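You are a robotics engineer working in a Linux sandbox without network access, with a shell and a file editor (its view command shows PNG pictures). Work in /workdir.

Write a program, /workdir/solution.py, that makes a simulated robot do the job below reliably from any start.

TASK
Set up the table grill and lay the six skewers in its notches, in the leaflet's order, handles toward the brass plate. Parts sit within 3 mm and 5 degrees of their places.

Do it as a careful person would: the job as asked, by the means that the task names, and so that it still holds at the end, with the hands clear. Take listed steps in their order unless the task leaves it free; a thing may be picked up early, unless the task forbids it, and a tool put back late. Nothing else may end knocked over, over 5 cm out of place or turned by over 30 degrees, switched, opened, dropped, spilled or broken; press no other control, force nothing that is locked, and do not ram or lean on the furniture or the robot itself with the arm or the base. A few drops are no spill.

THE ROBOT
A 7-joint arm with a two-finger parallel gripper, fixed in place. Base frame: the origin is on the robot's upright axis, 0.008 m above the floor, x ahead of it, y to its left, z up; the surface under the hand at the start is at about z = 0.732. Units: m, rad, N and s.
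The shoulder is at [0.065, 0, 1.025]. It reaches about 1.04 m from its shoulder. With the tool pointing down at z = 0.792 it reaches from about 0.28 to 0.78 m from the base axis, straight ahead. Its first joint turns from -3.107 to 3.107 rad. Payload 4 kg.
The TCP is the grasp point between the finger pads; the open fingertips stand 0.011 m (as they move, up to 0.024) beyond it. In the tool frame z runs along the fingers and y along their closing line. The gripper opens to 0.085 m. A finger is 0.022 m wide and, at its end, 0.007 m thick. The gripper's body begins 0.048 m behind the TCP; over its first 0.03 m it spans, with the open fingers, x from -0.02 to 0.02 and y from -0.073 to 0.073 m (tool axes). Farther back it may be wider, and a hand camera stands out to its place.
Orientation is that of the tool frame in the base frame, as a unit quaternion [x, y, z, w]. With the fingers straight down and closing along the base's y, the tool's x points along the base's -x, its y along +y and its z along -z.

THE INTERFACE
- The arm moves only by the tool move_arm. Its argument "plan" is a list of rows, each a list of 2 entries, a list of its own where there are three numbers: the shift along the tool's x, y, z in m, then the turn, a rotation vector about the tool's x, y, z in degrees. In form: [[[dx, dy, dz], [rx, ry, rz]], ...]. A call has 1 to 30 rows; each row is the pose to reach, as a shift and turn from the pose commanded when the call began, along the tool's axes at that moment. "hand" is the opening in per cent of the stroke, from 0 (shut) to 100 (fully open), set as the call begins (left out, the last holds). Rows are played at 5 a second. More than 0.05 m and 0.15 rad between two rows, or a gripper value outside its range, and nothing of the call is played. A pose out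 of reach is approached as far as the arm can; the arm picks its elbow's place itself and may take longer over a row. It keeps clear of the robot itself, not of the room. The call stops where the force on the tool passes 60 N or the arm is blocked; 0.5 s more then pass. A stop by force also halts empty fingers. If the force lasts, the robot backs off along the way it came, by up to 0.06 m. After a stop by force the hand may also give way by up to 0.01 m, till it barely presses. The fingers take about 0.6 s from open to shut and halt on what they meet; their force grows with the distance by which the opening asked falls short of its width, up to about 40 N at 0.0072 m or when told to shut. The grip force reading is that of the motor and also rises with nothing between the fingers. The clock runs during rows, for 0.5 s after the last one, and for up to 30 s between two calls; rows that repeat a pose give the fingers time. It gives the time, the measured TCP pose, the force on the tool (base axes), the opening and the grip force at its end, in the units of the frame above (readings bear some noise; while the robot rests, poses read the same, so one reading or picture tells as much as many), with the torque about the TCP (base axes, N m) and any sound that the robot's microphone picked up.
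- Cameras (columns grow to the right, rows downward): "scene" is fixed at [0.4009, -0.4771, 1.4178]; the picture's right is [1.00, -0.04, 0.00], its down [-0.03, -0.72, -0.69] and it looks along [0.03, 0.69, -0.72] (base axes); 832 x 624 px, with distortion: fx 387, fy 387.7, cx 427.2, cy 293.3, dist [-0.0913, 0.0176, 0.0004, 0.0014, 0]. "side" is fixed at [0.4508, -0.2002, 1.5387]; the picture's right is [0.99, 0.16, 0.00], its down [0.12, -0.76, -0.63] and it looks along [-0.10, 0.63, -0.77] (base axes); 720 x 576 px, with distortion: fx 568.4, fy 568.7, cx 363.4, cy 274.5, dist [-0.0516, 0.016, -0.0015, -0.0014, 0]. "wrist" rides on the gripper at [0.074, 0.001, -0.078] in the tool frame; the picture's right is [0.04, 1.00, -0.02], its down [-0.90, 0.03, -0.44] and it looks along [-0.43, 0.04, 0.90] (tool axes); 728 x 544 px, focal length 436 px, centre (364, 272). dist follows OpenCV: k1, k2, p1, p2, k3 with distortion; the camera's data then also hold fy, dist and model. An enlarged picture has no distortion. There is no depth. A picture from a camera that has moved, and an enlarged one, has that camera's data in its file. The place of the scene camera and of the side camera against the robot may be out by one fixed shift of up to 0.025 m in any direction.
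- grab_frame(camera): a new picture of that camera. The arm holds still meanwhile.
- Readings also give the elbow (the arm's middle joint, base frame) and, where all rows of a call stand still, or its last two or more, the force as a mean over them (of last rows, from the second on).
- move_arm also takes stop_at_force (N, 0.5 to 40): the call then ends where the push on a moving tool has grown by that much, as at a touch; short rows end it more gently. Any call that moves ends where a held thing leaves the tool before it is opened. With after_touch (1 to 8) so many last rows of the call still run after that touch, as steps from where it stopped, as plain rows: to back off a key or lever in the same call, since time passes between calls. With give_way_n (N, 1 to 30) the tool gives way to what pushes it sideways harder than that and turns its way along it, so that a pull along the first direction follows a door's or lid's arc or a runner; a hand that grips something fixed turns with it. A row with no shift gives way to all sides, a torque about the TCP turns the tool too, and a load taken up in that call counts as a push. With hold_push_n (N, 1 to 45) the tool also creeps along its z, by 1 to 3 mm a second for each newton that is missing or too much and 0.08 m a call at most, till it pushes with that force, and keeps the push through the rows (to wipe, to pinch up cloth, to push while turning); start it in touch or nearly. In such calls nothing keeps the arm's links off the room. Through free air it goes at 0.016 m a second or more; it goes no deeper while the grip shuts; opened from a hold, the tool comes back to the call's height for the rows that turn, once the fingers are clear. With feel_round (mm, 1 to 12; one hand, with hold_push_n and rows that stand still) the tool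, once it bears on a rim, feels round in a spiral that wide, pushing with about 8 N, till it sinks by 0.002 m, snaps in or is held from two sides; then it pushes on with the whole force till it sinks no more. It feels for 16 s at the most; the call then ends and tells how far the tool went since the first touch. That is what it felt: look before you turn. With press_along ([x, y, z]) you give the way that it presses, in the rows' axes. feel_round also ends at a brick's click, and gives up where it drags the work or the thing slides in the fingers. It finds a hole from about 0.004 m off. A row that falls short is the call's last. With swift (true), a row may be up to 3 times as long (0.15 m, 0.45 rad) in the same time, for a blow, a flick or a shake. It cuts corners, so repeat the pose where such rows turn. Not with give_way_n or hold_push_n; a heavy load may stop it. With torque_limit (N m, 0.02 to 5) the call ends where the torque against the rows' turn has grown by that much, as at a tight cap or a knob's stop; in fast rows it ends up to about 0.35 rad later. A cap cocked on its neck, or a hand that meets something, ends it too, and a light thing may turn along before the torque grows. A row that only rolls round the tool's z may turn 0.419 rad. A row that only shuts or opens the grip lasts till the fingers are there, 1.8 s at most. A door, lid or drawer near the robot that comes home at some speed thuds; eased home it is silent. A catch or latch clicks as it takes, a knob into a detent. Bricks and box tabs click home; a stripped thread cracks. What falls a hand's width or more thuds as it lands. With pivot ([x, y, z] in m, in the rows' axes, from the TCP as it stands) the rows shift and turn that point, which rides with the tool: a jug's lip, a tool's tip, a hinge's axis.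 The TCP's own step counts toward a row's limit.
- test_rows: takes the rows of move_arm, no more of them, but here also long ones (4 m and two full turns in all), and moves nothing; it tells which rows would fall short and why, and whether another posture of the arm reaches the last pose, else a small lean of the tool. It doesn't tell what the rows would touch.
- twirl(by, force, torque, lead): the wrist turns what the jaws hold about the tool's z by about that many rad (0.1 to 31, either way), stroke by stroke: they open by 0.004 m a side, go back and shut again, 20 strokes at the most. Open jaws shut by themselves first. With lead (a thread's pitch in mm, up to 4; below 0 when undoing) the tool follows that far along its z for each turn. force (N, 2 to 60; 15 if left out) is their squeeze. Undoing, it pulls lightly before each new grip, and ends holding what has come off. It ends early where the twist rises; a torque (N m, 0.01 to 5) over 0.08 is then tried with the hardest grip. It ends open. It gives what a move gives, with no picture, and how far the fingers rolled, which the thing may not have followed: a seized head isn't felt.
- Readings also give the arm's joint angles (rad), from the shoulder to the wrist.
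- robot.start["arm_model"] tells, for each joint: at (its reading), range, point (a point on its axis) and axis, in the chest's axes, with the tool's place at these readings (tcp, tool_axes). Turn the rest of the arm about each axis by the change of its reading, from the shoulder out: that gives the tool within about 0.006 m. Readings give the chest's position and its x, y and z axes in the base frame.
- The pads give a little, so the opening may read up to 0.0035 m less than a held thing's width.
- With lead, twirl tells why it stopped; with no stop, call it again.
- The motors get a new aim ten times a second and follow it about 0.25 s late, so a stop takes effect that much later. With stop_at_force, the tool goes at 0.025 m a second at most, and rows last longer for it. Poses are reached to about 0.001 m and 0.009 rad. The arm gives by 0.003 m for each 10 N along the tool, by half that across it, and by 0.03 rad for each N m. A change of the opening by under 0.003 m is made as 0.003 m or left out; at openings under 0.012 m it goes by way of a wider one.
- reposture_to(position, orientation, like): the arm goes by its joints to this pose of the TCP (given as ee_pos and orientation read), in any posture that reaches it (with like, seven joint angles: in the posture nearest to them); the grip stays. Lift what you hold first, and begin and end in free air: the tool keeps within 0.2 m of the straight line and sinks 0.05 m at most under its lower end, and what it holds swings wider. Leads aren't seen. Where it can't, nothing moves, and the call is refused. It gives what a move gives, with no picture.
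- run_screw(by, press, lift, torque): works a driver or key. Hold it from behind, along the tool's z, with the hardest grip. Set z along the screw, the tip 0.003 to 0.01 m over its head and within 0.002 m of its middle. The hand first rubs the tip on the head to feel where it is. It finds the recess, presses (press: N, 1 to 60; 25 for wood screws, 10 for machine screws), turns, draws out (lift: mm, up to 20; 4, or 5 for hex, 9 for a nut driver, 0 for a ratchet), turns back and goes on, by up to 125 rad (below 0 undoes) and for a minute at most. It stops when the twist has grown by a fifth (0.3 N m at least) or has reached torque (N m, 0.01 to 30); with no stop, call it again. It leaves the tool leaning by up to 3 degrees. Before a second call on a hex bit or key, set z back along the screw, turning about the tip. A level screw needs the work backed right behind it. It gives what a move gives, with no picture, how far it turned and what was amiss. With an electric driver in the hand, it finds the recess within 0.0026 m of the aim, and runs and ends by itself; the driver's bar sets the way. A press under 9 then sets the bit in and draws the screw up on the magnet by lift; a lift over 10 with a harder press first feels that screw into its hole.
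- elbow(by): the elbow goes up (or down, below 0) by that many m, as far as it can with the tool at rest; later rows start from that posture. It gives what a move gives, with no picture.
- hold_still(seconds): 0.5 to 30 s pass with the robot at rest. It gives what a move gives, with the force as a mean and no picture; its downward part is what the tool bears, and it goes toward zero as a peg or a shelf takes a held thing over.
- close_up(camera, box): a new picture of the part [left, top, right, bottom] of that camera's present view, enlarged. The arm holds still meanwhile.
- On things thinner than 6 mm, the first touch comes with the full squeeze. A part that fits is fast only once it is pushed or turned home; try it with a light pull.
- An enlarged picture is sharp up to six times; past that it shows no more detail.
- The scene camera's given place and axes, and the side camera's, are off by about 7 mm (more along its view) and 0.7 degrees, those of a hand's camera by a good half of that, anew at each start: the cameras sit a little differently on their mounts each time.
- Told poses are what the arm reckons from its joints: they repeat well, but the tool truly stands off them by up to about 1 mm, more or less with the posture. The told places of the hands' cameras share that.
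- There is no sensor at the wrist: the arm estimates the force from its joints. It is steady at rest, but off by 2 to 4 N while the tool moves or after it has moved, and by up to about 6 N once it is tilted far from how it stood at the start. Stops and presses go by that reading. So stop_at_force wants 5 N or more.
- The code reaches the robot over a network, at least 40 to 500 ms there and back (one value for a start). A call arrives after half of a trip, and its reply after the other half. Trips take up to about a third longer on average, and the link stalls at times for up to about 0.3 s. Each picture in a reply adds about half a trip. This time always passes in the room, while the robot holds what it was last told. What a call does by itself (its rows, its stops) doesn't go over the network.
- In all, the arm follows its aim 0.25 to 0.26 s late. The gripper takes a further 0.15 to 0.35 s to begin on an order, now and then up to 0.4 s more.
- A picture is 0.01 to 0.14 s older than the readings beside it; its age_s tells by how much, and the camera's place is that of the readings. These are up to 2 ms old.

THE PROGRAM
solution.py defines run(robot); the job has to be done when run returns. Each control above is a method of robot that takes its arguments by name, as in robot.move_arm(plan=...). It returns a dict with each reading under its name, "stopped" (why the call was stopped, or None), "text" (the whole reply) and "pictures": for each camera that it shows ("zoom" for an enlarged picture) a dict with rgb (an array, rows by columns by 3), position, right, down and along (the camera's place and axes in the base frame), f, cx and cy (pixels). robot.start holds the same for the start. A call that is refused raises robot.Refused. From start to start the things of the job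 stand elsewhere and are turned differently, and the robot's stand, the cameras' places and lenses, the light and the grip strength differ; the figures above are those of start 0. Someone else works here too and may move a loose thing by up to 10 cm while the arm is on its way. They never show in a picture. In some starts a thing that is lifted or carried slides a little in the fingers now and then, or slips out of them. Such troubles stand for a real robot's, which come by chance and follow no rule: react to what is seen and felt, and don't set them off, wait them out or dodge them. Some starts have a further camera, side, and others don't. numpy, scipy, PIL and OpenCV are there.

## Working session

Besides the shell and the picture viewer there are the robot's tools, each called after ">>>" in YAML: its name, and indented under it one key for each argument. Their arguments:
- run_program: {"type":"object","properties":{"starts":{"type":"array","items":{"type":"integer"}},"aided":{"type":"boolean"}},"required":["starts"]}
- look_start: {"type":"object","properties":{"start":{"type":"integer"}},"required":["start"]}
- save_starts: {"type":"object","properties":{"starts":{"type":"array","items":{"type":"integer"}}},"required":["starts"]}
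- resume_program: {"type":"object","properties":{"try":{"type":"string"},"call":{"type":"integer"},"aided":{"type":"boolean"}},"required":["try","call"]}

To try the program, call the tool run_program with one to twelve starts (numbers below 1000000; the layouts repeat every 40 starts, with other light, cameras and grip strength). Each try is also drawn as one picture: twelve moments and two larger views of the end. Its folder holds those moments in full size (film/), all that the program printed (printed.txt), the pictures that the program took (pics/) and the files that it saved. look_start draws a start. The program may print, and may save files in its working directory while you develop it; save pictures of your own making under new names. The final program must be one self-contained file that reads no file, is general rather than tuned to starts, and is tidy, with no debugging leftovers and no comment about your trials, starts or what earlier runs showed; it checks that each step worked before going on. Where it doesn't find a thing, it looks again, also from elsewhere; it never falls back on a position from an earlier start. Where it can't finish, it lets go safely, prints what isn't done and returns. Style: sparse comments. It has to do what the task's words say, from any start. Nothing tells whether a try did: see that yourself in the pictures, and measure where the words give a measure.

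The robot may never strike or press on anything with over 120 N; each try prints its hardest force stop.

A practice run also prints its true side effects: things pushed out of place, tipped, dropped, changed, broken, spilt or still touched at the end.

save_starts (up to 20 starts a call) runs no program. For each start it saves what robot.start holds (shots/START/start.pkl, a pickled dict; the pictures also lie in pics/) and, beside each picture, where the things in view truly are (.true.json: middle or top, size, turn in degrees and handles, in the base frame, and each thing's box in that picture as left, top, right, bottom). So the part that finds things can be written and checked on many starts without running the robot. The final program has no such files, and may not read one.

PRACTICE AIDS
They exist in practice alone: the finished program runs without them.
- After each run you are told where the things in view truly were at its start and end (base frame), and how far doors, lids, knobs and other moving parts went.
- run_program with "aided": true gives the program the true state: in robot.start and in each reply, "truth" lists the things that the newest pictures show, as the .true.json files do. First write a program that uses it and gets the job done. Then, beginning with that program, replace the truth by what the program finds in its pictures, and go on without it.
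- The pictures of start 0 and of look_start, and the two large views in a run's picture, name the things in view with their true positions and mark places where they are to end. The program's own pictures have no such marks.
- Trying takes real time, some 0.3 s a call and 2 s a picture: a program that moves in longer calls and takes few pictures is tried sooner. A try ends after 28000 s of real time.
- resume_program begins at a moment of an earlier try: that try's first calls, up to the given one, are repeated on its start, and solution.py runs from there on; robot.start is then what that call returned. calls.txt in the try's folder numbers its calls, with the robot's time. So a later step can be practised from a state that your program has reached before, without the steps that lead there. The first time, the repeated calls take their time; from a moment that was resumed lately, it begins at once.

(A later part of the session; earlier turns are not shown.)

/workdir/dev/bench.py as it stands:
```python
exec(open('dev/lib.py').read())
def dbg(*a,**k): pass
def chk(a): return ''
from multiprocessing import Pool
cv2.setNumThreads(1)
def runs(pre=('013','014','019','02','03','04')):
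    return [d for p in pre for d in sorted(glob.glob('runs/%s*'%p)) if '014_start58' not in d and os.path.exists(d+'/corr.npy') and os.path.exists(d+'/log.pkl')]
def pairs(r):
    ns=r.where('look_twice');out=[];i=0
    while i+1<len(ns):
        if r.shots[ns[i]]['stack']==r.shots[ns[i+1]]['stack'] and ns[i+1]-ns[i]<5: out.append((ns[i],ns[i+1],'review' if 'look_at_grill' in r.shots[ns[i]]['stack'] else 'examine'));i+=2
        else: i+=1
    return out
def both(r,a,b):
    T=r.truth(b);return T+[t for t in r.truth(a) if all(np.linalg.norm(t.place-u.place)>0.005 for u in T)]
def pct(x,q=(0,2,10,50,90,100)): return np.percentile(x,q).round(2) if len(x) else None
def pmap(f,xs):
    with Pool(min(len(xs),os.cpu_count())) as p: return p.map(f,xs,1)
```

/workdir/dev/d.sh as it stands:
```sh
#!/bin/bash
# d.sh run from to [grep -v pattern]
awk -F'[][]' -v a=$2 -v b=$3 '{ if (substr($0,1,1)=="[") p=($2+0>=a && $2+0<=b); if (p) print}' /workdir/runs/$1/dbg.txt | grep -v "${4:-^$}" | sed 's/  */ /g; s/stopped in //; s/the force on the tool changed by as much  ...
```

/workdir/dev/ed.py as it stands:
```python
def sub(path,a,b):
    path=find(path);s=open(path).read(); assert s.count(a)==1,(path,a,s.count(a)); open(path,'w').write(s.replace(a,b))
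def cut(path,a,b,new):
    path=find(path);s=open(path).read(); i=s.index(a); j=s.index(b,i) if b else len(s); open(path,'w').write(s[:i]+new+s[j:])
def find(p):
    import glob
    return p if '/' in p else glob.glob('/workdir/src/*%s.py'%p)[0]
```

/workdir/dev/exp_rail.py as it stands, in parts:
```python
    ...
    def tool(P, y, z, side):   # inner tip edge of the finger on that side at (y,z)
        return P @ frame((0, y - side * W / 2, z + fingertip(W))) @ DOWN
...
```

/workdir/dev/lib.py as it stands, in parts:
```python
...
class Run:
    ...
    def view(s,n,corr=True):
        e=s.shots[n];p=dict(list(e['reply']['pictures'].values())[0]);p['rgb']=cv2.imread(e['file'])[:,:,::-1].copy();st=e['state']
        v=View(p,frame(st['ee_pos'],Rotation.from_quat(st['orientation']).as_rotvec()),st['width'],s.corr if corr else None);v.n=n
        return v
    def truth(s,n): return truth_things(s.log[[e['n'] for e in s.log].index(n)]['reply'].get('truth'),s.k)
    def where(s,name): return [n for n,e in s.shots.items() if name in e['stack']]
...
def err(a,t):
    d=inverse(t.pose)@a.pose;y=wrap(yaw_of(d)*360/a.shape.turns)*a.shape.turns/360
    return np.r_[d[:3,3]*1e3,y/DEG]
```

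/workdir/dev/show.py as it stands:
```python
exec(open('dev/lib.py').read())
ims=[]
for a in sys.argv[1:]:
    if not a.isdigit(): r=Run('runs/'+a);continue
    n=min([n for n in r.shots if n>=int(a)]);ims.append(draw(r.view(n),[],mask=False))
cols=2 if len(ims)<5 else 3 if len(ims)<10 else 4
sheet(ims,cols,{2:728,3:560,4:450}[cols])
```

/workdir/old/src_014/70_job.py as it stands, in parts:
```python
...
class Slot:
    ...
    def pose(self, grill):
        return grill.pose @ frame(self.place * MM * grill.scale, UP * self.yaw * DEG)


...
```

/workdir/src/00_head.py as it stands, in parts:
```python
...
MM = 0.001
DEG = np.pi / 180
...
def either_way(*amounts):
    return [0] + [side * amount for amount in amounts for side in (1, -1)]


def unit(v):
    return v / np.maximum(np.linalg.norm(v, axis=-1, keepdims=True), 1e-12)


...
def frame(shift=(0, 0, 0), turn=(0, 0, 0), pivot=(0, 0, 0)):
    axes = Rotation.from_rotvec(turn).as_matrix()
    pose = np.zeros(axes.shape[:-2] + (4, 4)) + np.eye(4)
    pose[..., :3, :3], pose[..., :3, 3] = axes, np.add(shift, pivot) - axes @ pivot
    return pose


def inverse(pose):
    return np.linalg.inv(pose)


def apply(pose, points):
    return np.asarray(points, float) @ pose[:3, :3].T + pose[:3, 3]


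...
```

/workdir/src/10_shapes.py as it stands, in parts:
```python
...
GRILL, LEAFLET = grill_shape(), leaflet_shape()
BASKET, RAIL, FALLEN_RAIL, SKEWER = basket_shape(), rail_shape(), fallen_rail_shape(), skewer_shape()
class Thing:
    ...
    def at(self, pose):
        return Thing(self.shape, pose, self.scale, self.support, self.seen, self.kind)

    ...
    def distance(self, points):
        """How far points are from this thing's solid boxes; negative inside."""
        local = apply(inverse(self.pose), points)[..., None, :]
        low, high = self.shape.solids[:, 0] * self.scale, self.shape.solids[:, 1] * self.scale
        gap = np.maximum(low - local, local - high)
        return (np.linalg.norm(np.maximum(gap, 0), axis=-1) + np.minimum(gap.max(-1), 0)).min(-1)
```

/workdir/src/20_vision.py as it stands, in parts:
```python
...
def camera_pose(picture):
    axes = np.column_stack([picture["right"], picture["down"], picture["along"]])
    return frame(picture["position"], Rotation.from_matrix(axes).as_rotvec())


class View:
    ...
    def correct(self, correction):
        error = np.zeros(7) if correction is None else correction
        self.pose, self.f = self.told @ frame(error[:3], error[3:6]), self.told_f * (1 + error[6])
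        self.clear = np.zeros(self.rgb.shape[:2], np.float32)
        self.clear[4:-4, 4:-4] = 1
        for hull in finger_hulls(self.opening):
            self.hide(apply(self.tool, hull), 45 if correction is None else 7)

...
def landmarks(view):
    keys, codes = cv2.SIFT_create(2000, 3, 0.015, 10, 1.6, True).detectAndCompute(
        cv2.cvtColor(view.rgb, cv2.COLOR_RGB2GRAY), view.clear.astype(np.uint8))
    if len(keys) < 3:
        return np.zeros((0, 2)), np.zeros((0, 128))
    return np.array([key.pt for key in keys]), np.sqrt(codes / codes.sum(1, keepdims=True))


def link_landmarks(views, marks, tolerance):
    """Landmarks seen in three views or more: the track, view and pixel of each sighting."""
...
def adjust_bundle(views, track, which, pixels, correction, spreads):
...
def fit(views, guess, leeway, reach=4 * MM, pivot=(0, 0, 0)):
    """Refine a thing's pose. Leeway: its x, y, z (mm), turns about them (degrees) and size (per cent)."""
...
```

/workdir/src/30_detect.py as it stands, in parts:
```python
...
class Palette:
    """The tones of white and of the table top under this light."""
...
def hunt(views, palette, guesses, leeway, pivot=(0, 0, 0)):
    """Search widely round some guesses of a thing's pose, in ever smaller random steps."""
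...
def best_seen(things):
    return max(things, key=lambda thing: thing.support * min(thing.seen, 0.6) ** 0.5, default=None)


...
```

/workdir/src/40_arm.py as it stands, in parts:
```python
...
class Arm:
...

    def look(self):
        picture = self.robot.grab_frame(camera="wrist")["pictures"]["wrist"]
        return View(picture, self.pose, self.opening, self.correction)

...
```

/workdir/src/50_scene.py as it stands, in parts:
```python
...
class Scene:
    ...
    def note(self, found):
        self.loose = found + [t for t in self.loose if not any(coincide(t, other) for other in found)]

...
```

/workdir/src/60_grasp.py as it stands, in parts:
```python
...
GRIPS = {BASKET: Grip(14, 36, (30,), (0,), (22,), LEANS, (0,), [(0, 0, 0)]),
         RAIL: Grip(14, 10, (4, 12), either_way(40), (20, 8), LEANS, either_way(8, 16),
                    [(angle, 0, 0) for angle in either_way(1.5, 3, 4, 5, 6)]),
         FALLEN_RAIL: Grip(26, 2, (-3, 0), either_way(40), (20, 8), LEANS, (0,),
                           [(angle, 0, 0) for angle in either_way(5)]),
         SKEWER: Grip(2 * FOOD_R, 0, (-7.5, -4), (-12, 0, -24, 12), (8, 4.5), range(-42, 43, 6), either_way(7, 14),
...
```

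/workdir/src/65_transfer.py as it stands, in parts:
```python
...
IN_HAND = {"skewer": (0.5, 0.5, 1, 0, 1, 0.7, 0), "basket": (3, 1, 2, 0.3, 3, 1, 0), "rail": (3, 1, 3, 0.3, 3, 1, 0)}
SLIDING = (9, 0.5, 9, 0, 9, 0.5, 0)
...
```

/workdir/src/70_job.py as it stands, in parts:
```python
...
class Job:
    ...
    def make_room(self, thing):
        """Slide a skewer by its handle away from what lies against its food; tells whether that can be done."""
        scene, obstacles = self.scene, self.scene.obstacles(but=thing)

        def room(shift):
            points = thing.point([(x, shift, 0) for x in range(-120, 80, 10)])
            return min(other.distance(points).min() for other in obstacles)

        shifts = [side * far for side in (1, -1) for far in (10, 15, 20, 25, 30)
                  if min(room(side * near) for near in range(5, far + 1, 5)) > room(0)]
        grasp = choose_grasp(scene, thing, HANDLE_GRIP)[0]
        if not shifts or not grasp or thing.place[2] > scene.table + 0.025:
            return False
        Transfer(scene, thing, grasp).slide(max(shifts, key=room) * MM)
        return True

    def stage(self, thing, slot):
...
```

View /workdir/view/a.jpg

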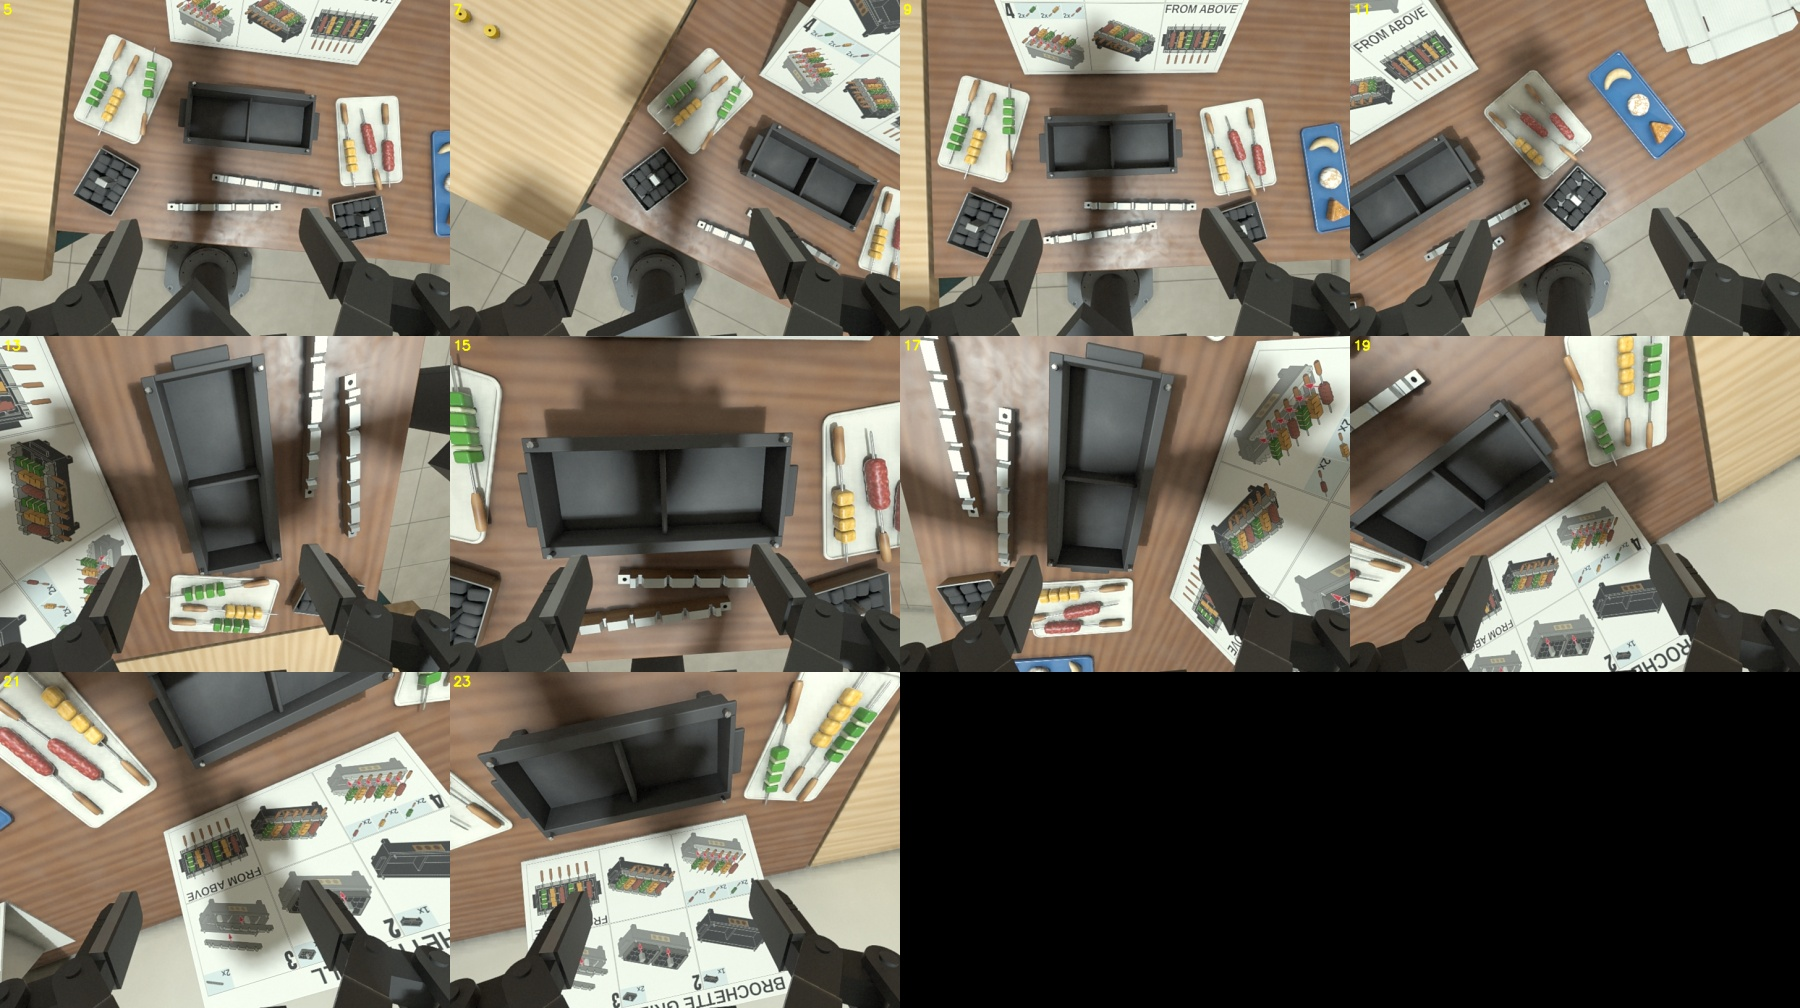

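```bash
cd /workdir && cat > /tmp/c.py <<'E'
exec(open('dev/bench.py').read())
for d in ('020_start60','020_start63'):
    r=Run('runs/'+d);ns=r.where('measure');views=[r.view(n,False) for n in ns]
    print([round(list(r.shots[n]['reply']['pictures'].values())[0].get('age_s',0),2) for n in ns])
    marks=[landmarks(v) for v in views];c=np.zeros(7)
    for tol,sp in ((0.08,(4,)),(0.08,(4,1)),(0.08,(4,1,.5)),(0.006,(.6,.4,.4)),(0.006,(.6,.4,.4)),(0.02,(2,1)),(0.01,(1,.6,.4))):
        tr,wh,px=link_landmarks(views,marks,tol)
        c,pts=adjust_bundle(views,tr,wh,px,c,sp)
        if sp not in((4,),(4,1)):
            for v in views: v.correct(c)
        print(tol,sp,len(set(tr)),np.bincount(wh),len(pts),(c*1e3).round(1))
    g=[t for t in r.truth(ns[1]) if t.shape is GRILL][0]
    for v in views:
        f=fit([v],g,(5,5,5,0,0,2,0),6*MM);print('  ',v.n,round(f.support,2),round(f.seen,2),err(f,g).round(1),(inverse(v.tool)@v.told)[:3,3].round(4))
E
python3 /tmp/c.py
```

```text
[0.11, 0.12, 0.12, 0.13, 0.11, 0.11, 0.12, 0.12, 0.11, 0.12]
0.08 (4,) 504 [189 279 126 135  81 167 223 280 248 142] 59 [ -3.1  -5.7 -11.   -2.7   7.7 -14.   38.2]
0.08 (4, 1) 504 [189 279 126 135  81 167 223 280 248 142] 109 [ -2.   -4.5   0.1  -4.4   5.9 -13.7  -0.2]
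0.08 (4, 1, 0.5) 504 [189 279 126 135  81 167 223 280 248 142] 111 [ -2.   -4.5   0.4  -4.7   5.9 -13.8  -2.3]
0.006 (0.6, 0.4, 0.4) 586 [219 324 156 136  73 189 280 359 303 170] 194 [ -2.3  -4.   -0.4  -3.6   6.3 -13.8  -0.2]
0.006 (0.6, 0.4, 0.4) 589 [220 328 153 143  74 193 281 359 297 179] 195 [ -2.3  -4.   -0.3  -3.6   6.4 -13.8  -0.3]
0.02 (2, 1) 551 [202 313 132 154  79 168 256 328 273 166] 168 [ -2.   -4.9  -0.2  -4.9   5.8 -13.7   0.9]
0.01 (1, 0.6, 0.4) 554 [210 322 138 130  69 168 269 339 287 162] 186 [ -2.   -4.3   0.   -4.1   5.8 -14.1  -1. ]
   7 0.91 1.0 [ 0.2  0.8 -5.4  0.2] [ 0.0797 -0.0013 -0.0815]
   9 0.91 1.0 [ 0.   1.5 -4.2  0.1] [ 0.0795 -0.0014 -0.0818]
   11 0.77 0.7 [-7.2  4.8 16.5  0. ] [ 0.0799 -0.0014 -0.0817]
   13 0.84 1.0 [ 1.1  1.7 -3.3  0.2] [ 0.0794 -0.001  -0.0821]
   15 0.86 0.93 [-1.   0.7 -5.3  0.1] [ 0.0794 -0.0015 -0.082 ]
   17 0.87 1.0 [ 0.3  1.7 -5.3  0.3] [ 0.0797 -0.0014 -0.0821]
   19 0.87 0.95 [-0.1  0.4 -6.7 -0. ] [ 0.0792 -0.001  -0.0816]
   21 0.93 0.48 [ 0.   1.9 -5.8  0.2] [ 0.0796 -0.0013 -0.0824]
   23 0.92 1.0 [-0.2  1.2 -6.5 -0. ] [ 0.0799 -0.0011 -0.0821]
   25 0.57 0.87 [ 0.9 -9.4 -6.2  0. ] [ 0.0795 -0.0013 -0.0819]
[0.03, 0.05, 0.03, 0.03, 0.04, 0.03, 0.03, 0.03, 0.05, 0.05]
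0.08 (4,) 558 [147 321  77 214  67 170 290 330 353  65] 97 [ -1.6  -2.2 -14.8   2.    1.2   3.2  56.4]
0.08 (4, 1) 558 [147 321  77 214  67 170 290 330 353  65] 242 [ 1.1 -1.4  1.3 -2.5 -3.4  0.5  0.9]
0.08 (4, 1, 0.5) 558 [147 321  77 214  67 170 290 330 353  65] 242 [ 1.3 -1.5  1.4 -2.7 -3.7  0.5  0.7]
0.006 (0.6, 0.4, 0.4) 638 [159 356  78 240  54 196 347 425 441  63] 434 [ 1.3 -1.5  1.5 -2.7 -3.7  0.6  0.7]
0.006 (0.6, 0.4, 0.4) 639 [160 356  77 242  54 196 347 425 440  64] 434 [ 1.3 -1.5  1.5 -2.6 -3.7  0.6  0.7]
0.02 (2, 1) 615 [157 355  75 218  65 176 325 395 414  73] 344 [ 1.1 -1.4  1.4 -2.6 -3.4  0.3  0.3]
0.01 (1, 0.6, 0.4) 622 [149 355  71 225  59 183 339 403 428  61] 398 [ 1.3 -1.5  1.5 -2.6 -3.7  0.4  0.4]
   5 0.91 0.63 [1.  0.4 0.2 0.4] [ 0.08    0.0007 -0.0811]
   7 0.88 1.0 [0.1 0.5 0.  0.4] [ 0.0801 -0.0003 -0.0806]
   9 0.9 0.57 [-0.3  0.9  0.4  0.4] [ 0.0796 -0.0005 -0.0816]
   11 0.86 0.83 [ 0.7  0.1 -0.2  0.3] [ 0.0799  0.0001 -0.0817]
   13 0.85 0.9 [ 0.  -0.2 -0.1  0.4] [ 0.0804 -0.     -0.0815]
   15 0.88 0.84 [-0.6  0.7 -0.6  0.3] [ 0.0801  0.0002 -0.0812]
   17 0.88 0.88 [ 0.   0.5 -0.6  0.3] [ 0.0802  0.0005 -0.0813]
   19 0.89 0.52 [ 0.   0.5 -0.2  0.2] [ 0.0801  0.0006 -0.0816]
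   21 0.87 0.72 [ 0.5  0.8 -0.4  0.3] [ 0.0801  0.0004 -0.0817]
   23 0.84 0.62 [ 0.2  1.  -0.7  0.3] [ 0.0802  0.0001 -0.0813]
```

```bash
cd /workdir && cat > /tmp/c.py <<'E'
exec(open('dev/bench.py').read())
import re
for d in runs(('019','020')):
    r=Run(d);ns=r.where('measure')
    P=[list(r.shots[n]['reply']['pictures'].values())[0] for n in r.shots]
    L=r.log;gap=[]
    for a,b in zip(L,L[1:]):
        if a['name']==b['name']=='move_arm' and not b['reply']['stopped'] and set(b['kw'])=={'plan'} and len(b['kw']['plan'])<5: gap.append(b['reply']['clock']-a['reply']['clock']-0.2*len(b['kw']['plan'])-0.5)
    M=[inverse(frame(e['state']['ee_pos'],Rotation.from_quat(e['state']['orientation']).as_rotvec()))@camera_pose(p) for e,p in zip(r.shots.values(),P)]
    s=[float(x) for x in re.findall(r'\] grill grill s(\d\.\d\d)',open(d+'/dbg.txt').read())]
    print(d[5:],'age %.2f'%np.median([p['age_s'] for p in P]),'trip %.2f'%np.median(gap),'mount sd',(np.std([m[:3,3] for m in M],0)*1e3).round(2),'grill sup %.2f'%np.median(s))
E
python3 /tmp/c.py
```

```text
019_start42 age 0.04 trip 0.10 mount sd [0.19 0.27 0.21] grill sup 0.84
019_start43 age 0.03 trip 0.10 mount sd [0.18 0.23 0.17] grill sup 0.82
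019_start45 age 0.04 trip 0.20 mount sd [0.23 0.26 0.31] grill sup 0.85
019_start49 age 0.03 trip 0.10 mount sd [0.17 0.19 0.2 ] grill sup 0.74
019_start51 age 0.03 trip 0.10 mount sd [0.17 0.22 0.28] grill sup 0.92
019_start54 age 0.04 trip 0.10 mount sd [0.24 0.27 0.25] grill sup 0.81
019_start58 age 0.08 trip 0.20 mount sd [0.22 0.29 0.28] grill sup 0.89
019_start72 age 0.03 trip 0.40 mount sd [0.21 0.37 0.29] grill sup 0.79
020_start47 age 0.04 trip 0.40 mount sd [0.2  0.31 0.28] grill sup 0.90
020_start50 age 0.04 trip 0.20 mount sd [0.21 0.28 0.22] grill sup 0.86
020_start52 age 0.03 trip 0.10 mount sd [0.21 0.26 0.23] grill sup 0.89
020_start53 age 0.03 trip 0.10 mount sd [0.19 0.2  0.2 ] grill sup 0.87
020_start56 age 0.04 trip 0.10 mount sd [0.18 0.23 0.21] grill sup 0.89
020_start59 age 0.03 trip 0.10 mount sd [0.16 0.22 0.22] grill sup 0.90
020_start60 age 0.12 trip 0.10 mount sd [0.17 0.21 0.2 ] grill sup 0.71
020_start61 age 0.08 trip 0.40 mount sd [0.19 0.3  0.27] grill sup 0.84
020_start63 age 0.04 trip 0.20 mount sd [0.22 0.28 0.28] grill sup 0.84
020_start72 age 0.03 trip 0.40 mount sd [0.23 0.32 0.3 ] grill sup 0.82
```

```bash
cd /workdir && python3 - <<'E'
exec(open('dev/ed.py').read())
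sub('arm','''    def look(self):
        picture''','''    def rest(self):
        self.note(self.robot.hold_still(seconds=0.5))

    def look(self):
        """Pictures are older than the readings, so the arm comes to rest first."""
        self.rest()
        picture''')
sub('arm','''                return True
            self.note(self.robot.hold_still(seconds=0.5))''','''                return True
            self.rest()''')
E
dev/d.sh 020_start50 112 250 'review basket' | grep -v gap | head -64; python3 dev/show.py 020_start50 124 128 133 138 183 222
```

```text
[113] grill grill s0.83 v1.00 err[-1.8 -0. 0.6 0.1]
[117] examine rail s0.93 v1.00 err[ 2.7 0.6 0.6 -0.3]
[117] == rail 1 rail s0.93 v1.00 err[ 2.7 0.6 0.6 -0.3]
[117] grasp cost 0.9 yaw 0 [6. 0.] [-2. 0. 29.] 34
[120] still there rail s0.91 v0.59 err[ 1.4 0.6 0.6 -0.4]
[122] still there rail s0.92 v0.41 err[ 1.9 0.8 0.6 -0.3]
[123] width 0.0136 28.0 [ 0.2 0.4 -0.1]
[126] in hand [-2.3 0.5 -1.7] [-0. 2.3 -0.4] rail s0.85 v0.30 err[-2.8 2.4 4.4 -0.2] tilt1 27.5
[126] check grill grill s0.80 v0.47 err[-1. 1.1 0.6 0.2]
[129] in hand [-0.1 -0. 0.6] [ 0. 0.6 -0.1] rail s0.85 v0.30 err[-3.7 2.1 7.2 0.2] tilt2 28.0
[132] STOP row 4: force ['carry', 'lower', 'move', 'play']
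[132] down [[0.2, -0.8, 14.8], [0.2, -0.8, 14.5]] slant 9
[133] in hand [0. 0.5 0.6] [-0. 2.2 -0. ] rail s0.85 v0.29 err[-3.6 1.8 4.1 0.2] 27.2
[137] in hand [-0.2 0.2 -1.5] [-0. 1.2 -0. ] rail s0.85 v0.31 err[-3.4 1.8 7.8 -0.1] tilt1 28.2
[142] STOP row 4: force ['carry', 'lower', 'move', 'play']
[142] down [[0.1, -0.4, 14.5], [0.1, -0.1, 16.0]] slant 12
[143] in hand [-0.3 -0.1 1.3] [ 0. 3.1 -0.1] rail s0.86 v0.30 err[-3.3 2. 5.4 0.2] 28.2
[147] in hand [-0.1 0.2 0.4] [-0. 1. 0.] rail s0.82 v0.31 err[-3.7 2. 8.8 -0.4] tilt1 27.7
[152] STOP row 4: force ['carry', 'lower', 'move', 'play']
[152] down [[-0.1, 0.4, 15.4], [-0.1, -0.4, 17.8]] slant 16
[153] in hand [0.3 0. 1.6] [0. 0.9 0.1] rail s0.77 v0.30 err[-3.6 2.8 7.1 0.1] 27.7
[157] in hand [-0.2 -0. -0.1] [ 0. 0.1 -0. ] rail s0.76 v0.31 err[-3.5 2.2 7.7 0.1] tilt1 27.6
[162] STOP row 4: force ['carry', 'lower', 'move', 'play']
[162] down [[1.0, 0.9, 16.9], [1.0, 0.5, 19.1]] slant 17
[163] in hand [-0.2 0.1 0.3] [-0. 0.8 -0. ] rail s0.75 v0.31 err[-4. 2.9 7.2 0.1] 27.6
[167] in hand [ 0.1 -0.1 -0.1] [0. 0.3 0.1] rail s0.75 v0.31 err[-3.8 2.2 7.3 0.1] tilt1 28.1
[172] STOP row 4: force ['carry', 'lower', 'move', 'play']
[172] down [[0.6, 1.7, 17.8], [0.6, 0.3, 18.8]] slant 19
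[173] in hand [-0.2 -0.2 0.2] [0. 0.8 0. ] rail s0.75 v0.29 err[-3.9 2.9 7.3 -0.1] 27.3
[177] in hand [0. 0.4 0.1] [-0. 0.1 -0.2] rail s0.74 v0.30 err[-3.5 2.6 7.4 -0.6] tilt1 27.5
[182] STOP row 4: force ['carry', 'lower', 'move', 'play']
[182] down [[0.2, -0.5, 17.9], [0.2, 0.2, 18.7]] slant 19
[183] SLID? 0.72 0.94
[183] in hand [ 1.6 -0.9 -7. ] [-0. -0.2 0.4] rail s0.94 v0.33 err[-2.2 1.7 0.2 -0.3] tilt1 28.1
[190] TROUBLE it did not go into its place
[195] grill grill s0.85 v1.00 err[-1.5 -0.1 0.6 0.1]
[195] review rail 1 [-9.1 -4. 0.8] [ 0. -1.3 -0.2] rail s0.35 v1.00 err[ -1.6 -189.1 73.7 22.9]
[199] examine rail s0.93 v1.00 err[2.7 0.5 0.6 0.5]
[199] == rail 1 rail s0.93 v1.00 err[2.7 0.5 0.6 0.5]
[199] grasp cost 0.9 yaw 0 [6. 0.] [-2. 0. 29.] 34
[202] still there rail s0.90 v0.59 err[1.6 0.5 0.6 0.5]
[204] still there rail s0.93 v0.41 err[1.7 0.8 0.6 0.5]
[205] width 0.0136 28.0 [0.4 0.8 0.9]
[207] STOP row 5: the held thing left the tool; the commanded pose is ['carry', 'bring', 'go', 'play']
[207] SOUND heard: thud
[215] TROUBLE it slipped out of the fingers
[220] grill grill s0.85 v1.00 err[-1.6 0. 0.6 0.1]
[220] review rail 1 [-8.8 -4. -0.2] [ 0. -1.3 -0.2] rail s0.34 v1.00 err[ 7.8 -179.9 72.6 25.9]
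[224] examine rail s0.91 v1.00 err[ 1.9 -0.4 0.6 -0.4]
[224] == rail 1 rail s0.91 v1.00 err[ 1.9 -0.4 0.6 -0.4]
[224] grasp cost 2.3 yaw 0 [24. 0.] [-9. 0. 31.] 34
[227] still there rail s0.85 v0.54 err[ 0.8 1. 0.6 -0.4]
[229] still there rail s0.87 v0.42 err[ 0.9 1.3 0.6 -0.3]
[230] width 0.0136 27.7 [-0.2 0.2 0.2]
[233] in hand [-1.3 0.5 -1.2] [-0. -1.1 -0. ] rail s0.91 v0.32 err[-1.9 1.8 2.1 0.3] 27.7
[233] check grill grill s0.81 v0.38 err[-1.3 1.4 0.6 0.3]
[236] in hand [-0. -0. 0.1] [ 0. 1. -0.] rail s0.93 v0.33 err[-3. 2. 3.5 0. ] tilt1 27.4
[241] down [[-0.7, 0.1, 0.5], [-0.7, 0.2, 0.8]] slant 24
[242] in hand [ 0.1 -0. -0.4] [-0. -0.2 -0.3] rail s0.94 v0.31 err[-2.2 2.2 1.1 0. ] 28.2
[249] grill grill s0.88 v1.00 err[-1.1 -0.2 0.6 -0. ]
[249] review rail 1 [ 0.2 0.2 -0.7] [-0. -0.3 -0.1] rail s0.96 v1.00 err[-1. 0.7 0.2 -0.1]
```

View /workdir/view/a.jpg

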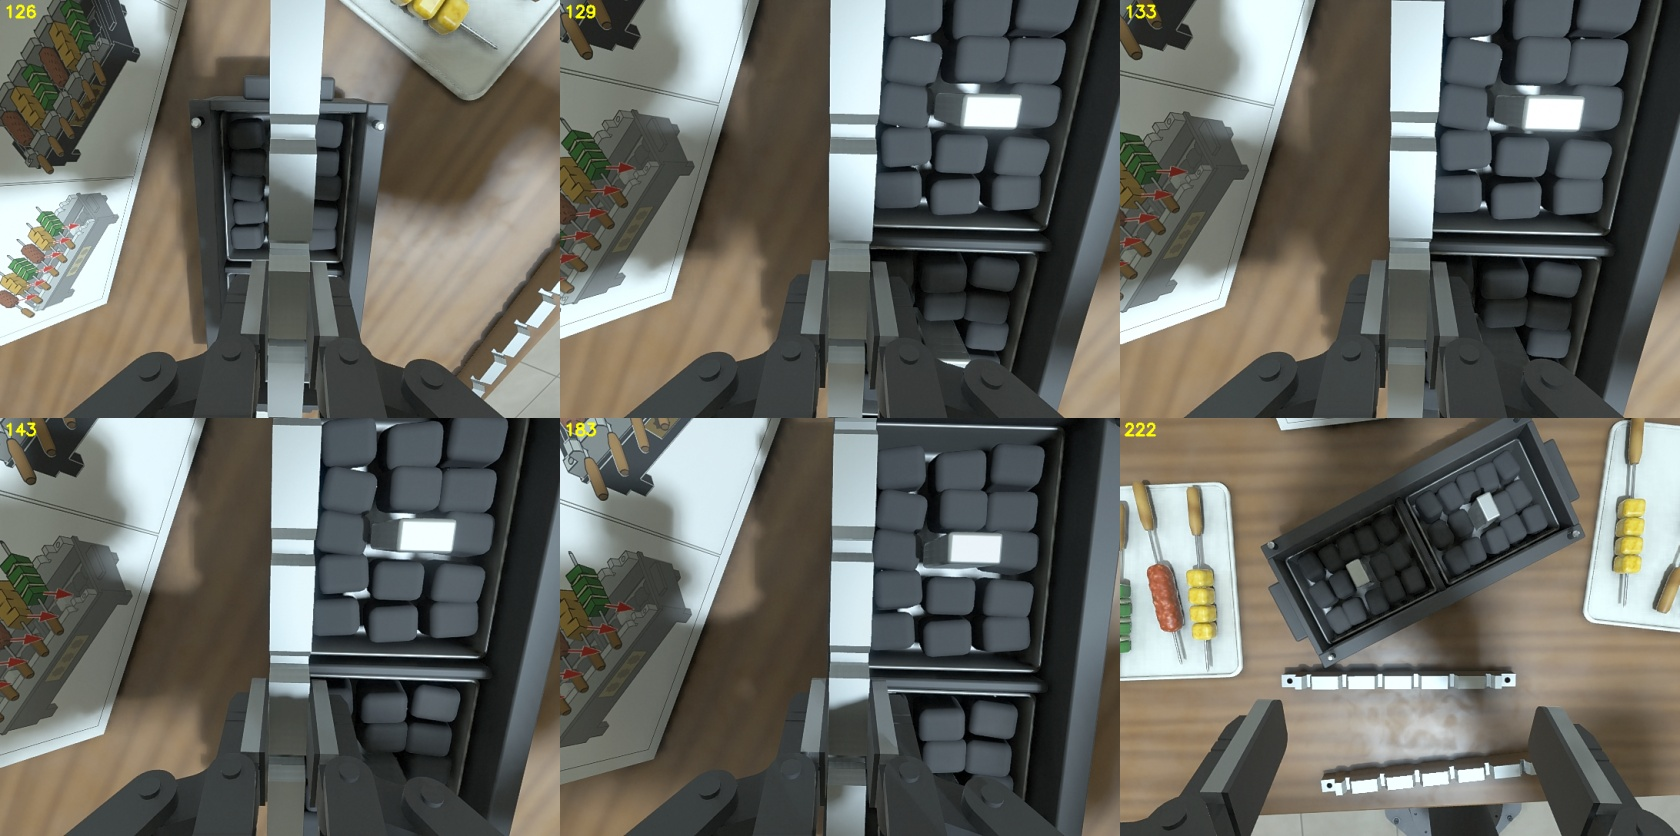

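```bash
cd /workdir && cat > /tmp/h.py <<'E'
exec(open('dev/bench.py').read())
def job(d):
    r=Run(d);out=[];rng=np.random.default_rng(1);pal=Palette([r.view(n) for n in r.where('measure')[:3]],r.z)
    for n in r.where('inspect')[1::2]:
        v=r.view(n);T=[t for t in r.truth(n) if t.shape is not GRILL and t.distance(v.tool[:3,3])<0.015]
        if not T: continue
        t=min(T,key=lambda t:t.distance(v.tool[:3,3]))
        if t.tilt>2: continue
        name=t.shape.name;pv=np.array([apply(inverse(t.pose),v.tool[:3,3])[0],0,GRIPS[t.shape].middle*MM])
        ref=best_seen(fit([v],t.at(t.pose@frame((x*MM,0,z*MM))),(2,2,2,0,1,1,0),2.5*MM,pv) for x in(0,-2,2) for z in (0,-2,2));row=[]
        for dz,dp in ((0,0),(2,1),(5,-3),(8,3),(12,-6),(8,15)):
            g=ref.at(ref.pose@frame((rng.normal()*0.5*MM,0,dz*MM),(0,dp*DEG,0),pv))
            a=fit([v],g,IN_HAND[name],2.5*MM,pv)
            h=hunt([v],pal,[g],SLIDING,pv)
            b=best_seen([a,h]);ray=unit(apply(b.pose,pv+[0.03*np.sign(b.pose[:3,0]@v.tool[:3,0]),0,0])-v.pose[:3,3])
            m=best_seen(fit([v],b.at(frame(ray*s*MM)@b.pose),np.array(SLIDING)/3,2.5*MM,pv) for s in either_way(3,6,9))
            row.append([[f.support,*((apply(inverse(ref.pose)@f.pose,pv)-pv)*1e3)[[0,2]]] for f in (a,h,m)])
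        out.append((t.kind,row,ref.support,err(ref,t)))
    return out
R=sum(pmap(job,runs(('019','020'))),[]);pickle.dump(R,open('/tmp/h.pkl','wb'))
for k in sorted({x[0] for x in R}):
    A=np.array([x[1] for x in R if x[0]==k]);E=np.array([x[3] for x in R if x[0]==k]);print(k,len(A),'ref',pct([x[2] for x in R if x[0]==k],(0,10,50)),E.mean(0).round(1),E.std(0).round(1))
    for i in range(6): print('  ',i,*['| s%s x%s z%s'%(pct(A[:,i,j,0],(10,50,90)),pct(np.abs(A[:,i,j,1]),(50,90)).round(1),pct(np.abs(A[:,i,j,2]),(50,90)).round(1)) for j in range(3)])
E
time python3 /tmp/h.py
```

```text
basket 37 ref [0.8  0.82 0.89] [-0.   0.1  1.   0. ] [1.  0.6 1.6 0.3]
   0 | s[0.83 0.89 0.92] x[0. 0.] z[0.  0.1] | s[0.82 0.89 0.92] x[0.  0.1] z[0.  0.3] | s[0.84 0.89 0.92] x[0. 0.] z[0.  0.1]
   1 | s[0.83 0.89 0.92] x[0. 0.] z[0.  0.2] | s[0.81 0.89 0.92] x[0.  0.1] z[0.  0.2] | s[0.84 0.89 0.92] x[0.  0.1] z[0.  0.1]
   2 | s[0.7  0.85 0.91] x[0.1 1.1] z[0.3 3.2] | s[0.82 0.89 0.92] x[0.  0.1] z[0.  0.2] | s[0.84 0.89 0.92] x[0.  0.2] z[0.  0.7]
   3 | s[0.18 0.47 0.54] x[3.  4.3] z[7.9 9.9] | s[0.82 0.89 0.92] x[0.  0.1] z[0.  0.2] | s[0.83 0.89 0.92] x[0.  0.1] z[0.  0.2]
   4 | s[0.12 0.18 0.25] x[1.6 2.8] z[11.8 13.4] | s[0.82 0.88 0.92] x[0.  0.1] z[0.  0.2] | s[0.83 0.89 0.92] x[0. 0.] z[0.  0.2]
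   5 | s[0.2  0.24 0.52] x[2.1 3.1] z[7.4 8.4] | s[0.82 0.89 0.92] x[0.  0.1] z[0.  0.2] | s[0.82 0.89 0.92] x[0.  0.1] z[0.  0.1]
chicken 30 ref [0.74 0.77 0.83] [0.5 0.3 0.8 0. ] [0.9 0.7 1.6 0.3]
   0 | s[0.77 0.82 0.88] x[0.2 0.4] z[0.2 0.3] | s[0.76 0.83 0.87] x[0.8 3.6] z[2.4 6.5] | s[0.78 0.83 0.89] x[0.5 2.9] z[1.1 5.3]
   1 | s[0.66 0.73 0.86] x[0.5 0.8] z[1.5 2.4] | s[0.76 0.83 0.87] x[0.8 5.1] z[1.8 6. ] | s[0.76 0.84 0.89] x[1.  4.9] z[2.  6.3]
   2 | s[0.7  0.79 0.84] x[0.3 0.7] z[4.4 4.8] | s[0.74 0.83 0.87] x[0.9 3.8] z[2.4 6.7] | s[0.77 0.83 0.89] x[0.8 2.7] z[2.4 5.3]
   3 | s[0.44 0.58 0.66] x[0.2 0.6] z[7.6 7.8] | s[0.74 0.83 0.87] x[0.8 3.8] z[1.9 6.8] | s[0.76 0.83 0.89] x[1.  3.1] z[2.2 6.2]
   4 | s[0.57 0.66 0.79] x[0.6 1. ] z[11.7 12.3] | s[0.76 0.83 0.87] x[1.1 5.1] z[2.2 6.5] | s[0.76 0.83 0.89] x[1.1 4.9] z[1.9 6.4]
   5 | s[0.48 0.58 0.65] x[0.3 1.1] z[7.9 8.3] | s[0.76 0.83 0.87] x[1. 5.] z[1.5 5.1] | s[0.76 0.83 0.88] x[1.  4.9] z[1.2 6.2]
mince 33 ref [0.72 0.8  0.84] [ 0.2  0.3 -1.1  0. ] [2.2 0.7 1.8 0.3]
   0 | s[0.77 0.84 0.88] x[0.2 1. ] z[0.3 0.6] | s[0.74 0.83 0.89] x[1.4 6.5] z[3.4 5.2] | s[0.8  0.86 0.9 ] x[0.5 6. ] z[1.6 5. ]
   1 | s[0.67 0.8  0.87] x[0.5 0.8] z[1.3 2.5] | s[0.73 0.83 0.89] x[1.4 6.5] z[3.5 4.9] | s[0.78 0.84 0.89] x[1.7 6.6] z[3.8 5.7]
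   2 | s[0.73 0.79 0.86] x[0.2 0.5] z[4.4 4.9] | s[0.73 0.83 0.89] x[1.2 6.3] z[3.4 5.3] | s[0.8  0.85 0.9 ] x[0.7 6.1] z[3.4 5.5]
   3 | s[0.5  0.58 0.72] x[0.7 1.2] z[7.7 8.4] | s[0.75 0.83 0.89] x[1.3 6. ] z[2.6 5.1] | s[0.78 0.83 0.9 ] x[1.7 6.3] z[3.6 5.9]
   4 | s[0.58 0.71 0.8 ] x[0.4 0.8] z[11.9 12.2] | s[0.75 0.83 0.88] x[1.1 6. ] z[3.2 5.1] | s[0.77 0.84 0.89] x[1.5 6. ] z[3.4 5.7]
   5 | s[0.46 0.55 0.68] x[0.3 0.5] z[8.1 8.4] | s[0.78 0.85 0.9 ] x[1.3 6.3] z[3.2 5.1] | s[0.78 0.85 0.89] x[1.7 5.9] z[3.4 5. ]
pepper 32 ref [0.57 0.74 0.79] [ 1.1  0.3 -0.   0.1] [1.3 0.6 2.4 0.3]
   0 | s[0.73 0.79 0.85] x[0.1 0.2] z[0.1 0.3] | s[0.69 0.82 0.87] x[1.2 5.2] z[3.9 7.5] | s[0.76 0.82 0.87] x[1.3 5.6] z[3.3 7.8]
   1 | s[0.64 0.77 0.83] x[0.4 0.6] z[1.5 2.8] | s[0.67 0.82 0.86] x[1.5 5.4] z[3.6 7.1] | s[0.7  0.82 0.85] x[2.  5.7] z[3.  7.4]
   2 | s[0.7  0.76 0.82] x[0.2 0.5] z[4.6 5.2] | s[0.7  0.82 0.87] x[1.2 5.1] z[4.5 8. ] | s[0.73 0.83 0.87] x[1.  5.1] z[3.1 7.8]
   3 | s[0.48 0.53 0.65] x[0.4 0.7] z[7.8 8.4] | s[0.65 0.82 0.87] x[1.1 5.2] z[3.5 7.7] | s[0.69 0.82 0.87] x[1.  5.6] z[4.2 7.8]
   4 | s[0.55 0.7  0.76] x[0.3 0.6] z[11.8 12.3] | s[0.69 0.82 0.87] x[1.6 6.9] z[4.2 8.5] | s[0.69 0.83 0.87] x[1.7 7. ] z[4.3 8.4]
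   5 | s[0.43 0.53 0.6 ] x[0.2 0.6] z[8.  8.4] | s[0.7  0.82 0.87] x[1.2 5.4] z[3.3 7.3] | s[0.76 0.82 0.87] x[1.1 5. ] z[3.  8.1]
rail 58 ref [0.78 0.91 0.94] [-0.3  0.3  0.6  0.1] [1.  0.8 1.9 0.3]
   0 | s[0.9  0.94 0.97] x[0.  0.1] z[0.  0.1] | s[0.63 0.93 0.96] x[0.  2.7] z[0.1 6.3] | s[0.91 0.94 0.97] x[0.  0.1] z[0.  0.2]
   1 | s[0.84 0.94 0.97] x[0.  0.3] z[0.1 1.5] | s[0.64 0.93 0.96] x[0.  3.2] z[0.  6.1] | s[0.91 0.94 0.97] x[0.  0.1] z[0.  0.2]
   2 | s[0.72 0.82 0.92] x[0.6 1. ] z[2.7 5.1] | s[0.62 0.93 0.96] x[0.1 2.8] z[0.1 6.7] | s[0.85 0.94 0.97] x[0.  0.4] z[0.1 0.3]
   3 | s[0.58 0.67 0.8 ] x[0.9 2.8] z[7.  8.8] | s[0.64 0.92 0.96] x[0.1 3.2] z[0.1 7.6] | s[0.67 0.93 0.97] x[0.  3.9] z[0.1 6.8]
   4 | s[0.52 0.69 0.77] x[1.  1.9] z[ 9.  12.1] | s[0.65 0.92 0.96] x[0.  3.3] z[0.1 6.1] | s[0.7  0.93 0.96] x[0.  2.9] z[0.1 4.6]
   5 | s[0.4  0.5  0.61] x[1.2 2.1] z[ 9.4 10.6] | s[0.66 0.73 0.95] x[ 7.2 16.5] z[2.5 7.4] | s[0.68 0.76 0.95] x[ 8.4 20.8] z[ 1.4 10.9]
real	4m45.820s
user	8m44.925s
sys	0m24.698s
```

```bash
cd /workdir && python3 - <<'E'
s=open('/tmp/h.py').read()
a=s.index("            h=hunt");b=s.index("            row.append")
s=s[:a]+'''            L=(1,.5,2,0,3,.7,0) if t.shape is SKEWER else IN_HAND[name]
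            h=best_seen(fit([v],g.at(g.pose@frame((0,0,-z*MM),(0,p*DEG,0),pv)),L,2.5*MM,pv) for z in range(-3,16,3) for p in either_way(6,12))
            m=best_seen(fit([v],h.at(h.pose@frame((0,0,-z*MM),(0,p*DEG,0),pv)),L,2.5*MM,pv) for z in either_way(3) for p in either_way(5))
'''+s[b:]
s=s.replace("[1::2]","[1::3]").replace("for j in range(3)","for j in (1,2)").replace("'| s%s x%s z%s'%(pct(A[:,i,j,0],(10,50,90))","'| ds%s x%s z%s'%(pct(A[:,i,j,0]-A[:,i,0,0],(10,50,90,100))")
open('/tmp/h2.py','w').write(s)
E
time python3 /tmp/h2.py
```

```text
basket 19 ref [0.81 0.82 0.87] [0.4 0.2 0.8 0. ] [0.8 0.7 1.7 0.3]
   0 | ds[0.   0.   0.01 0.02] x[0.  0.6] z[0.  1.5] | ds[0.   0.   0.02 0.02] x[0.  0.5] z[0.  1.4]
   1 | ds[0.   0.   0.02 0.04] x[0.  0.6] z[0.  1.5] | ds[-0.    0.    0.02  0.04] x[0.  0.5] z[0.  1.4]
   2 | ds[0.   0.01 0.18 0.24] x[0.  0.6] z[0.  1.5] | ds[0.   0.01 0.18 0.24] x[0.  0.5] z[0.  1.4]
   3 | ds[0.25 0.43 0.66 0.7 ] x[0.  0.6] z[0.  1.5] | ds[0.25 0.43 0.66 0.71] x[0.  0.6] z[0.  1.5]
   4 | ds[0.64 0.71 0.76 0.76] x[0.  0.6] z[0.1 1.5] | ds[0.64 0.71 0.76 0.76] x[0.  0.6] z[0.  1.5]
   5 | ds[0.34 0.63 0.7  0.72] x[0. 0.] z[0.  0.3] | ds[0.35 0.63 0.71 0.72] x[0.  0.6] z[0.  1.5]
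chicken 28 ref [0.74 0.76 0.83] [ 0.5  0.3  0.7 -0. ] [0.9 0.7 1.6 0.3]
   0 | ds[-0.    0.01  0.08  0.12] x[0.4 1.2] z[1.  5.4] | ds[-0.    0.02  0.09  0.12] x[0.4 1.1] z[1.  3.9]
   1 | ds[0.01 0.05 0.13 0.14] x[0.3 0.9] z[1.  3.1] | ds[0.01 0.05 0.13 0.14] x[0.4 0.8] z[1.6 3.9]
   2 | ds[0.   0.04 0.1  0.12] x[0.3 1. ] z[2.5 5.1] | ds[0.   0.04 0.1  0.12] x[0.4 1.2] z[2.1 5.3]
   3 | ds[0.17 0.25 0.34 0.47] x[0.4 1. ] z[2.  4.8] | ds[0.17 0.25 0.34 0.47] x[0.4 1.2] z[1.9 5.6]
   4 | ds[0.08 0.16 0.23 0.29] x[0.8 1.6] z[1.3 4.7] | ds[0.08 0.17 0.24 0.29] x[0.8 1.5] z[1.6 4.3]
   5 | ds[0.12 0.2  0.41 0.47] x[1.2 3.2] z[2.7 5.1] | ds[0.14 0.22 0.43 0.48] x[0.6 3.2] z[1.5 5. ]
mince 28 ref [0.69 0.78 0.84] [-0.   0.2 -1.2  0.1] [2.4 0.5 2.5 0.3]
   0 | ds[-0.    0.01  0.06  0.12] x[0.5 1.2] z[1.2 2.9] | ds[-0.    0.02  0.07  0.13] x[0.4 1.2] z[1.1 3.1]
   1 | ds[0.01 0.06 0.14 0.17] x[0.3 1. ] z[0.9 3.3] | ds[0.01 0.06 0.14 0.17] x[0.3 1.1] z[0.8 2.7]
   2 | ds[0.   0.07 0.12 0.14] x[0.4 0.8] z[1.5 3.3] | ds[0.01 0.07 0.13 0.14] x[0.4 1.2] z[1.2 3. ]
   3 | ds[0.17 0.26 0.33 0.42] x[0.4 1.2] z[1.2 2.8] | ds[0.16 0.27 0.34 0.42] x[0.2 1.1] z[1.  2.6]
   4 | ds[0.08 0.14 0.22 0.31] x[1.  1.7] z[1.7 4.8] | ds[0.09 0.14 0.23 0.31] x[0.5 1.7] z[1.5 4.4]
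   5 | ds[0.15 0.29 0.42 0.51] x[0.9 2.8] z[3.4 4.5] | ds[0.16 0.31 0.44 0.53] x[0.4 2.9] z[1.4 4.2]
pepper 6 ref [0.63 0.68 0.78] [0.9 0.2 1.1 0.2] [0.9 0.4 2.9 0.4]
   0 | ds[0.   0.02 0.03 0.03] x[0.6 1.6] z[1.3 2.7] | ds[0.   0.01 0.04 0.04] x[0.5 1.8] z[0.8 3.6]
   1 | ds[0.02 0.05 0.12 0.16] x[0.5 1.2] z[2.3 5.8] | ds[0.01 0.06 0.13 0.19] x[0.8 1.8] z[2.6 5.2]
   2 | ds[0.01 0.04 0.07 0.09] x[0.6 1. ] z[2.6 7.2] | ds[0.01 0.04 0.07 0.09] x[0.7 1.1] z[2.8 7.3]
   3 | ds[0.14 0.22 0.27 0.28] x[0.7 1.8] z[2.4 3.8] | ds[0.14 0.23 0.27 0.28] x[1.1 1.8] z[2.9 3.8]
   4 | ds[0.05 0.11 0.17 0.2 ] x[1.8 2.5] z[5.3 6.3] | ds[0.06 0.11 0.16 0.19] x[2.  2.8] z[4.7 6.2]
   5 | ds[0.08 0.21 0.33 0.37] x[1. 3.] z[2.8 7.2] | ds[0.1  0.24 0.37 0.42] x[0.5 2.9] z[1.7 7.3]
rail 40 ref [0.75 0.92 0.94] [-0.3  0.3  0.6  0.1] [1.  0.9 1.8 0.3]
   0 | ds[0.   0.   0.   0.08] x[0.  0.1] z[0.  0.1] | ds[-0.    0.    0.    0.08] x[0.  0.1] z[0.  0.1]
   1 | ds[0.   0.   0.02 0.18] x[0.  0.1] z[0.  0.1] | ds[-0.    0.    0.05  0.18] x[0.  0.1] z[0.  0.1]
   2 | ds[0.   0.11 0.23 0.28] x[0.  0.1] z[0.  0.1] | ds[0.   0.11 0.23 0.28] x[0.  0.1] z[0.  0.1]
   3 | ds[0.14 0.26 0.38 0.39] x[0.  0.1] z[0.  0.2] | ds[0.15 0.26 0.38 0.39] x[0.  0.1] z[0.  0.1]
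   4 | ds[0.15 0.24 0.4  0.45] x[0.  0.1] z[0.  0.2] | ds[0.15 0.24 0.4  0.45] x[0.  0.1] z[0.  0.1]
   5 | ds[0.28 0.42 0.5  0.55] x[0.  0.2] z[0.1 0.3] | ds[0.29 0.42 0.5  0.55] x[0.  0.1] z[0.  0.1]
real	3m1.466s
user	5m54.224s
sys	0m0.338s
```

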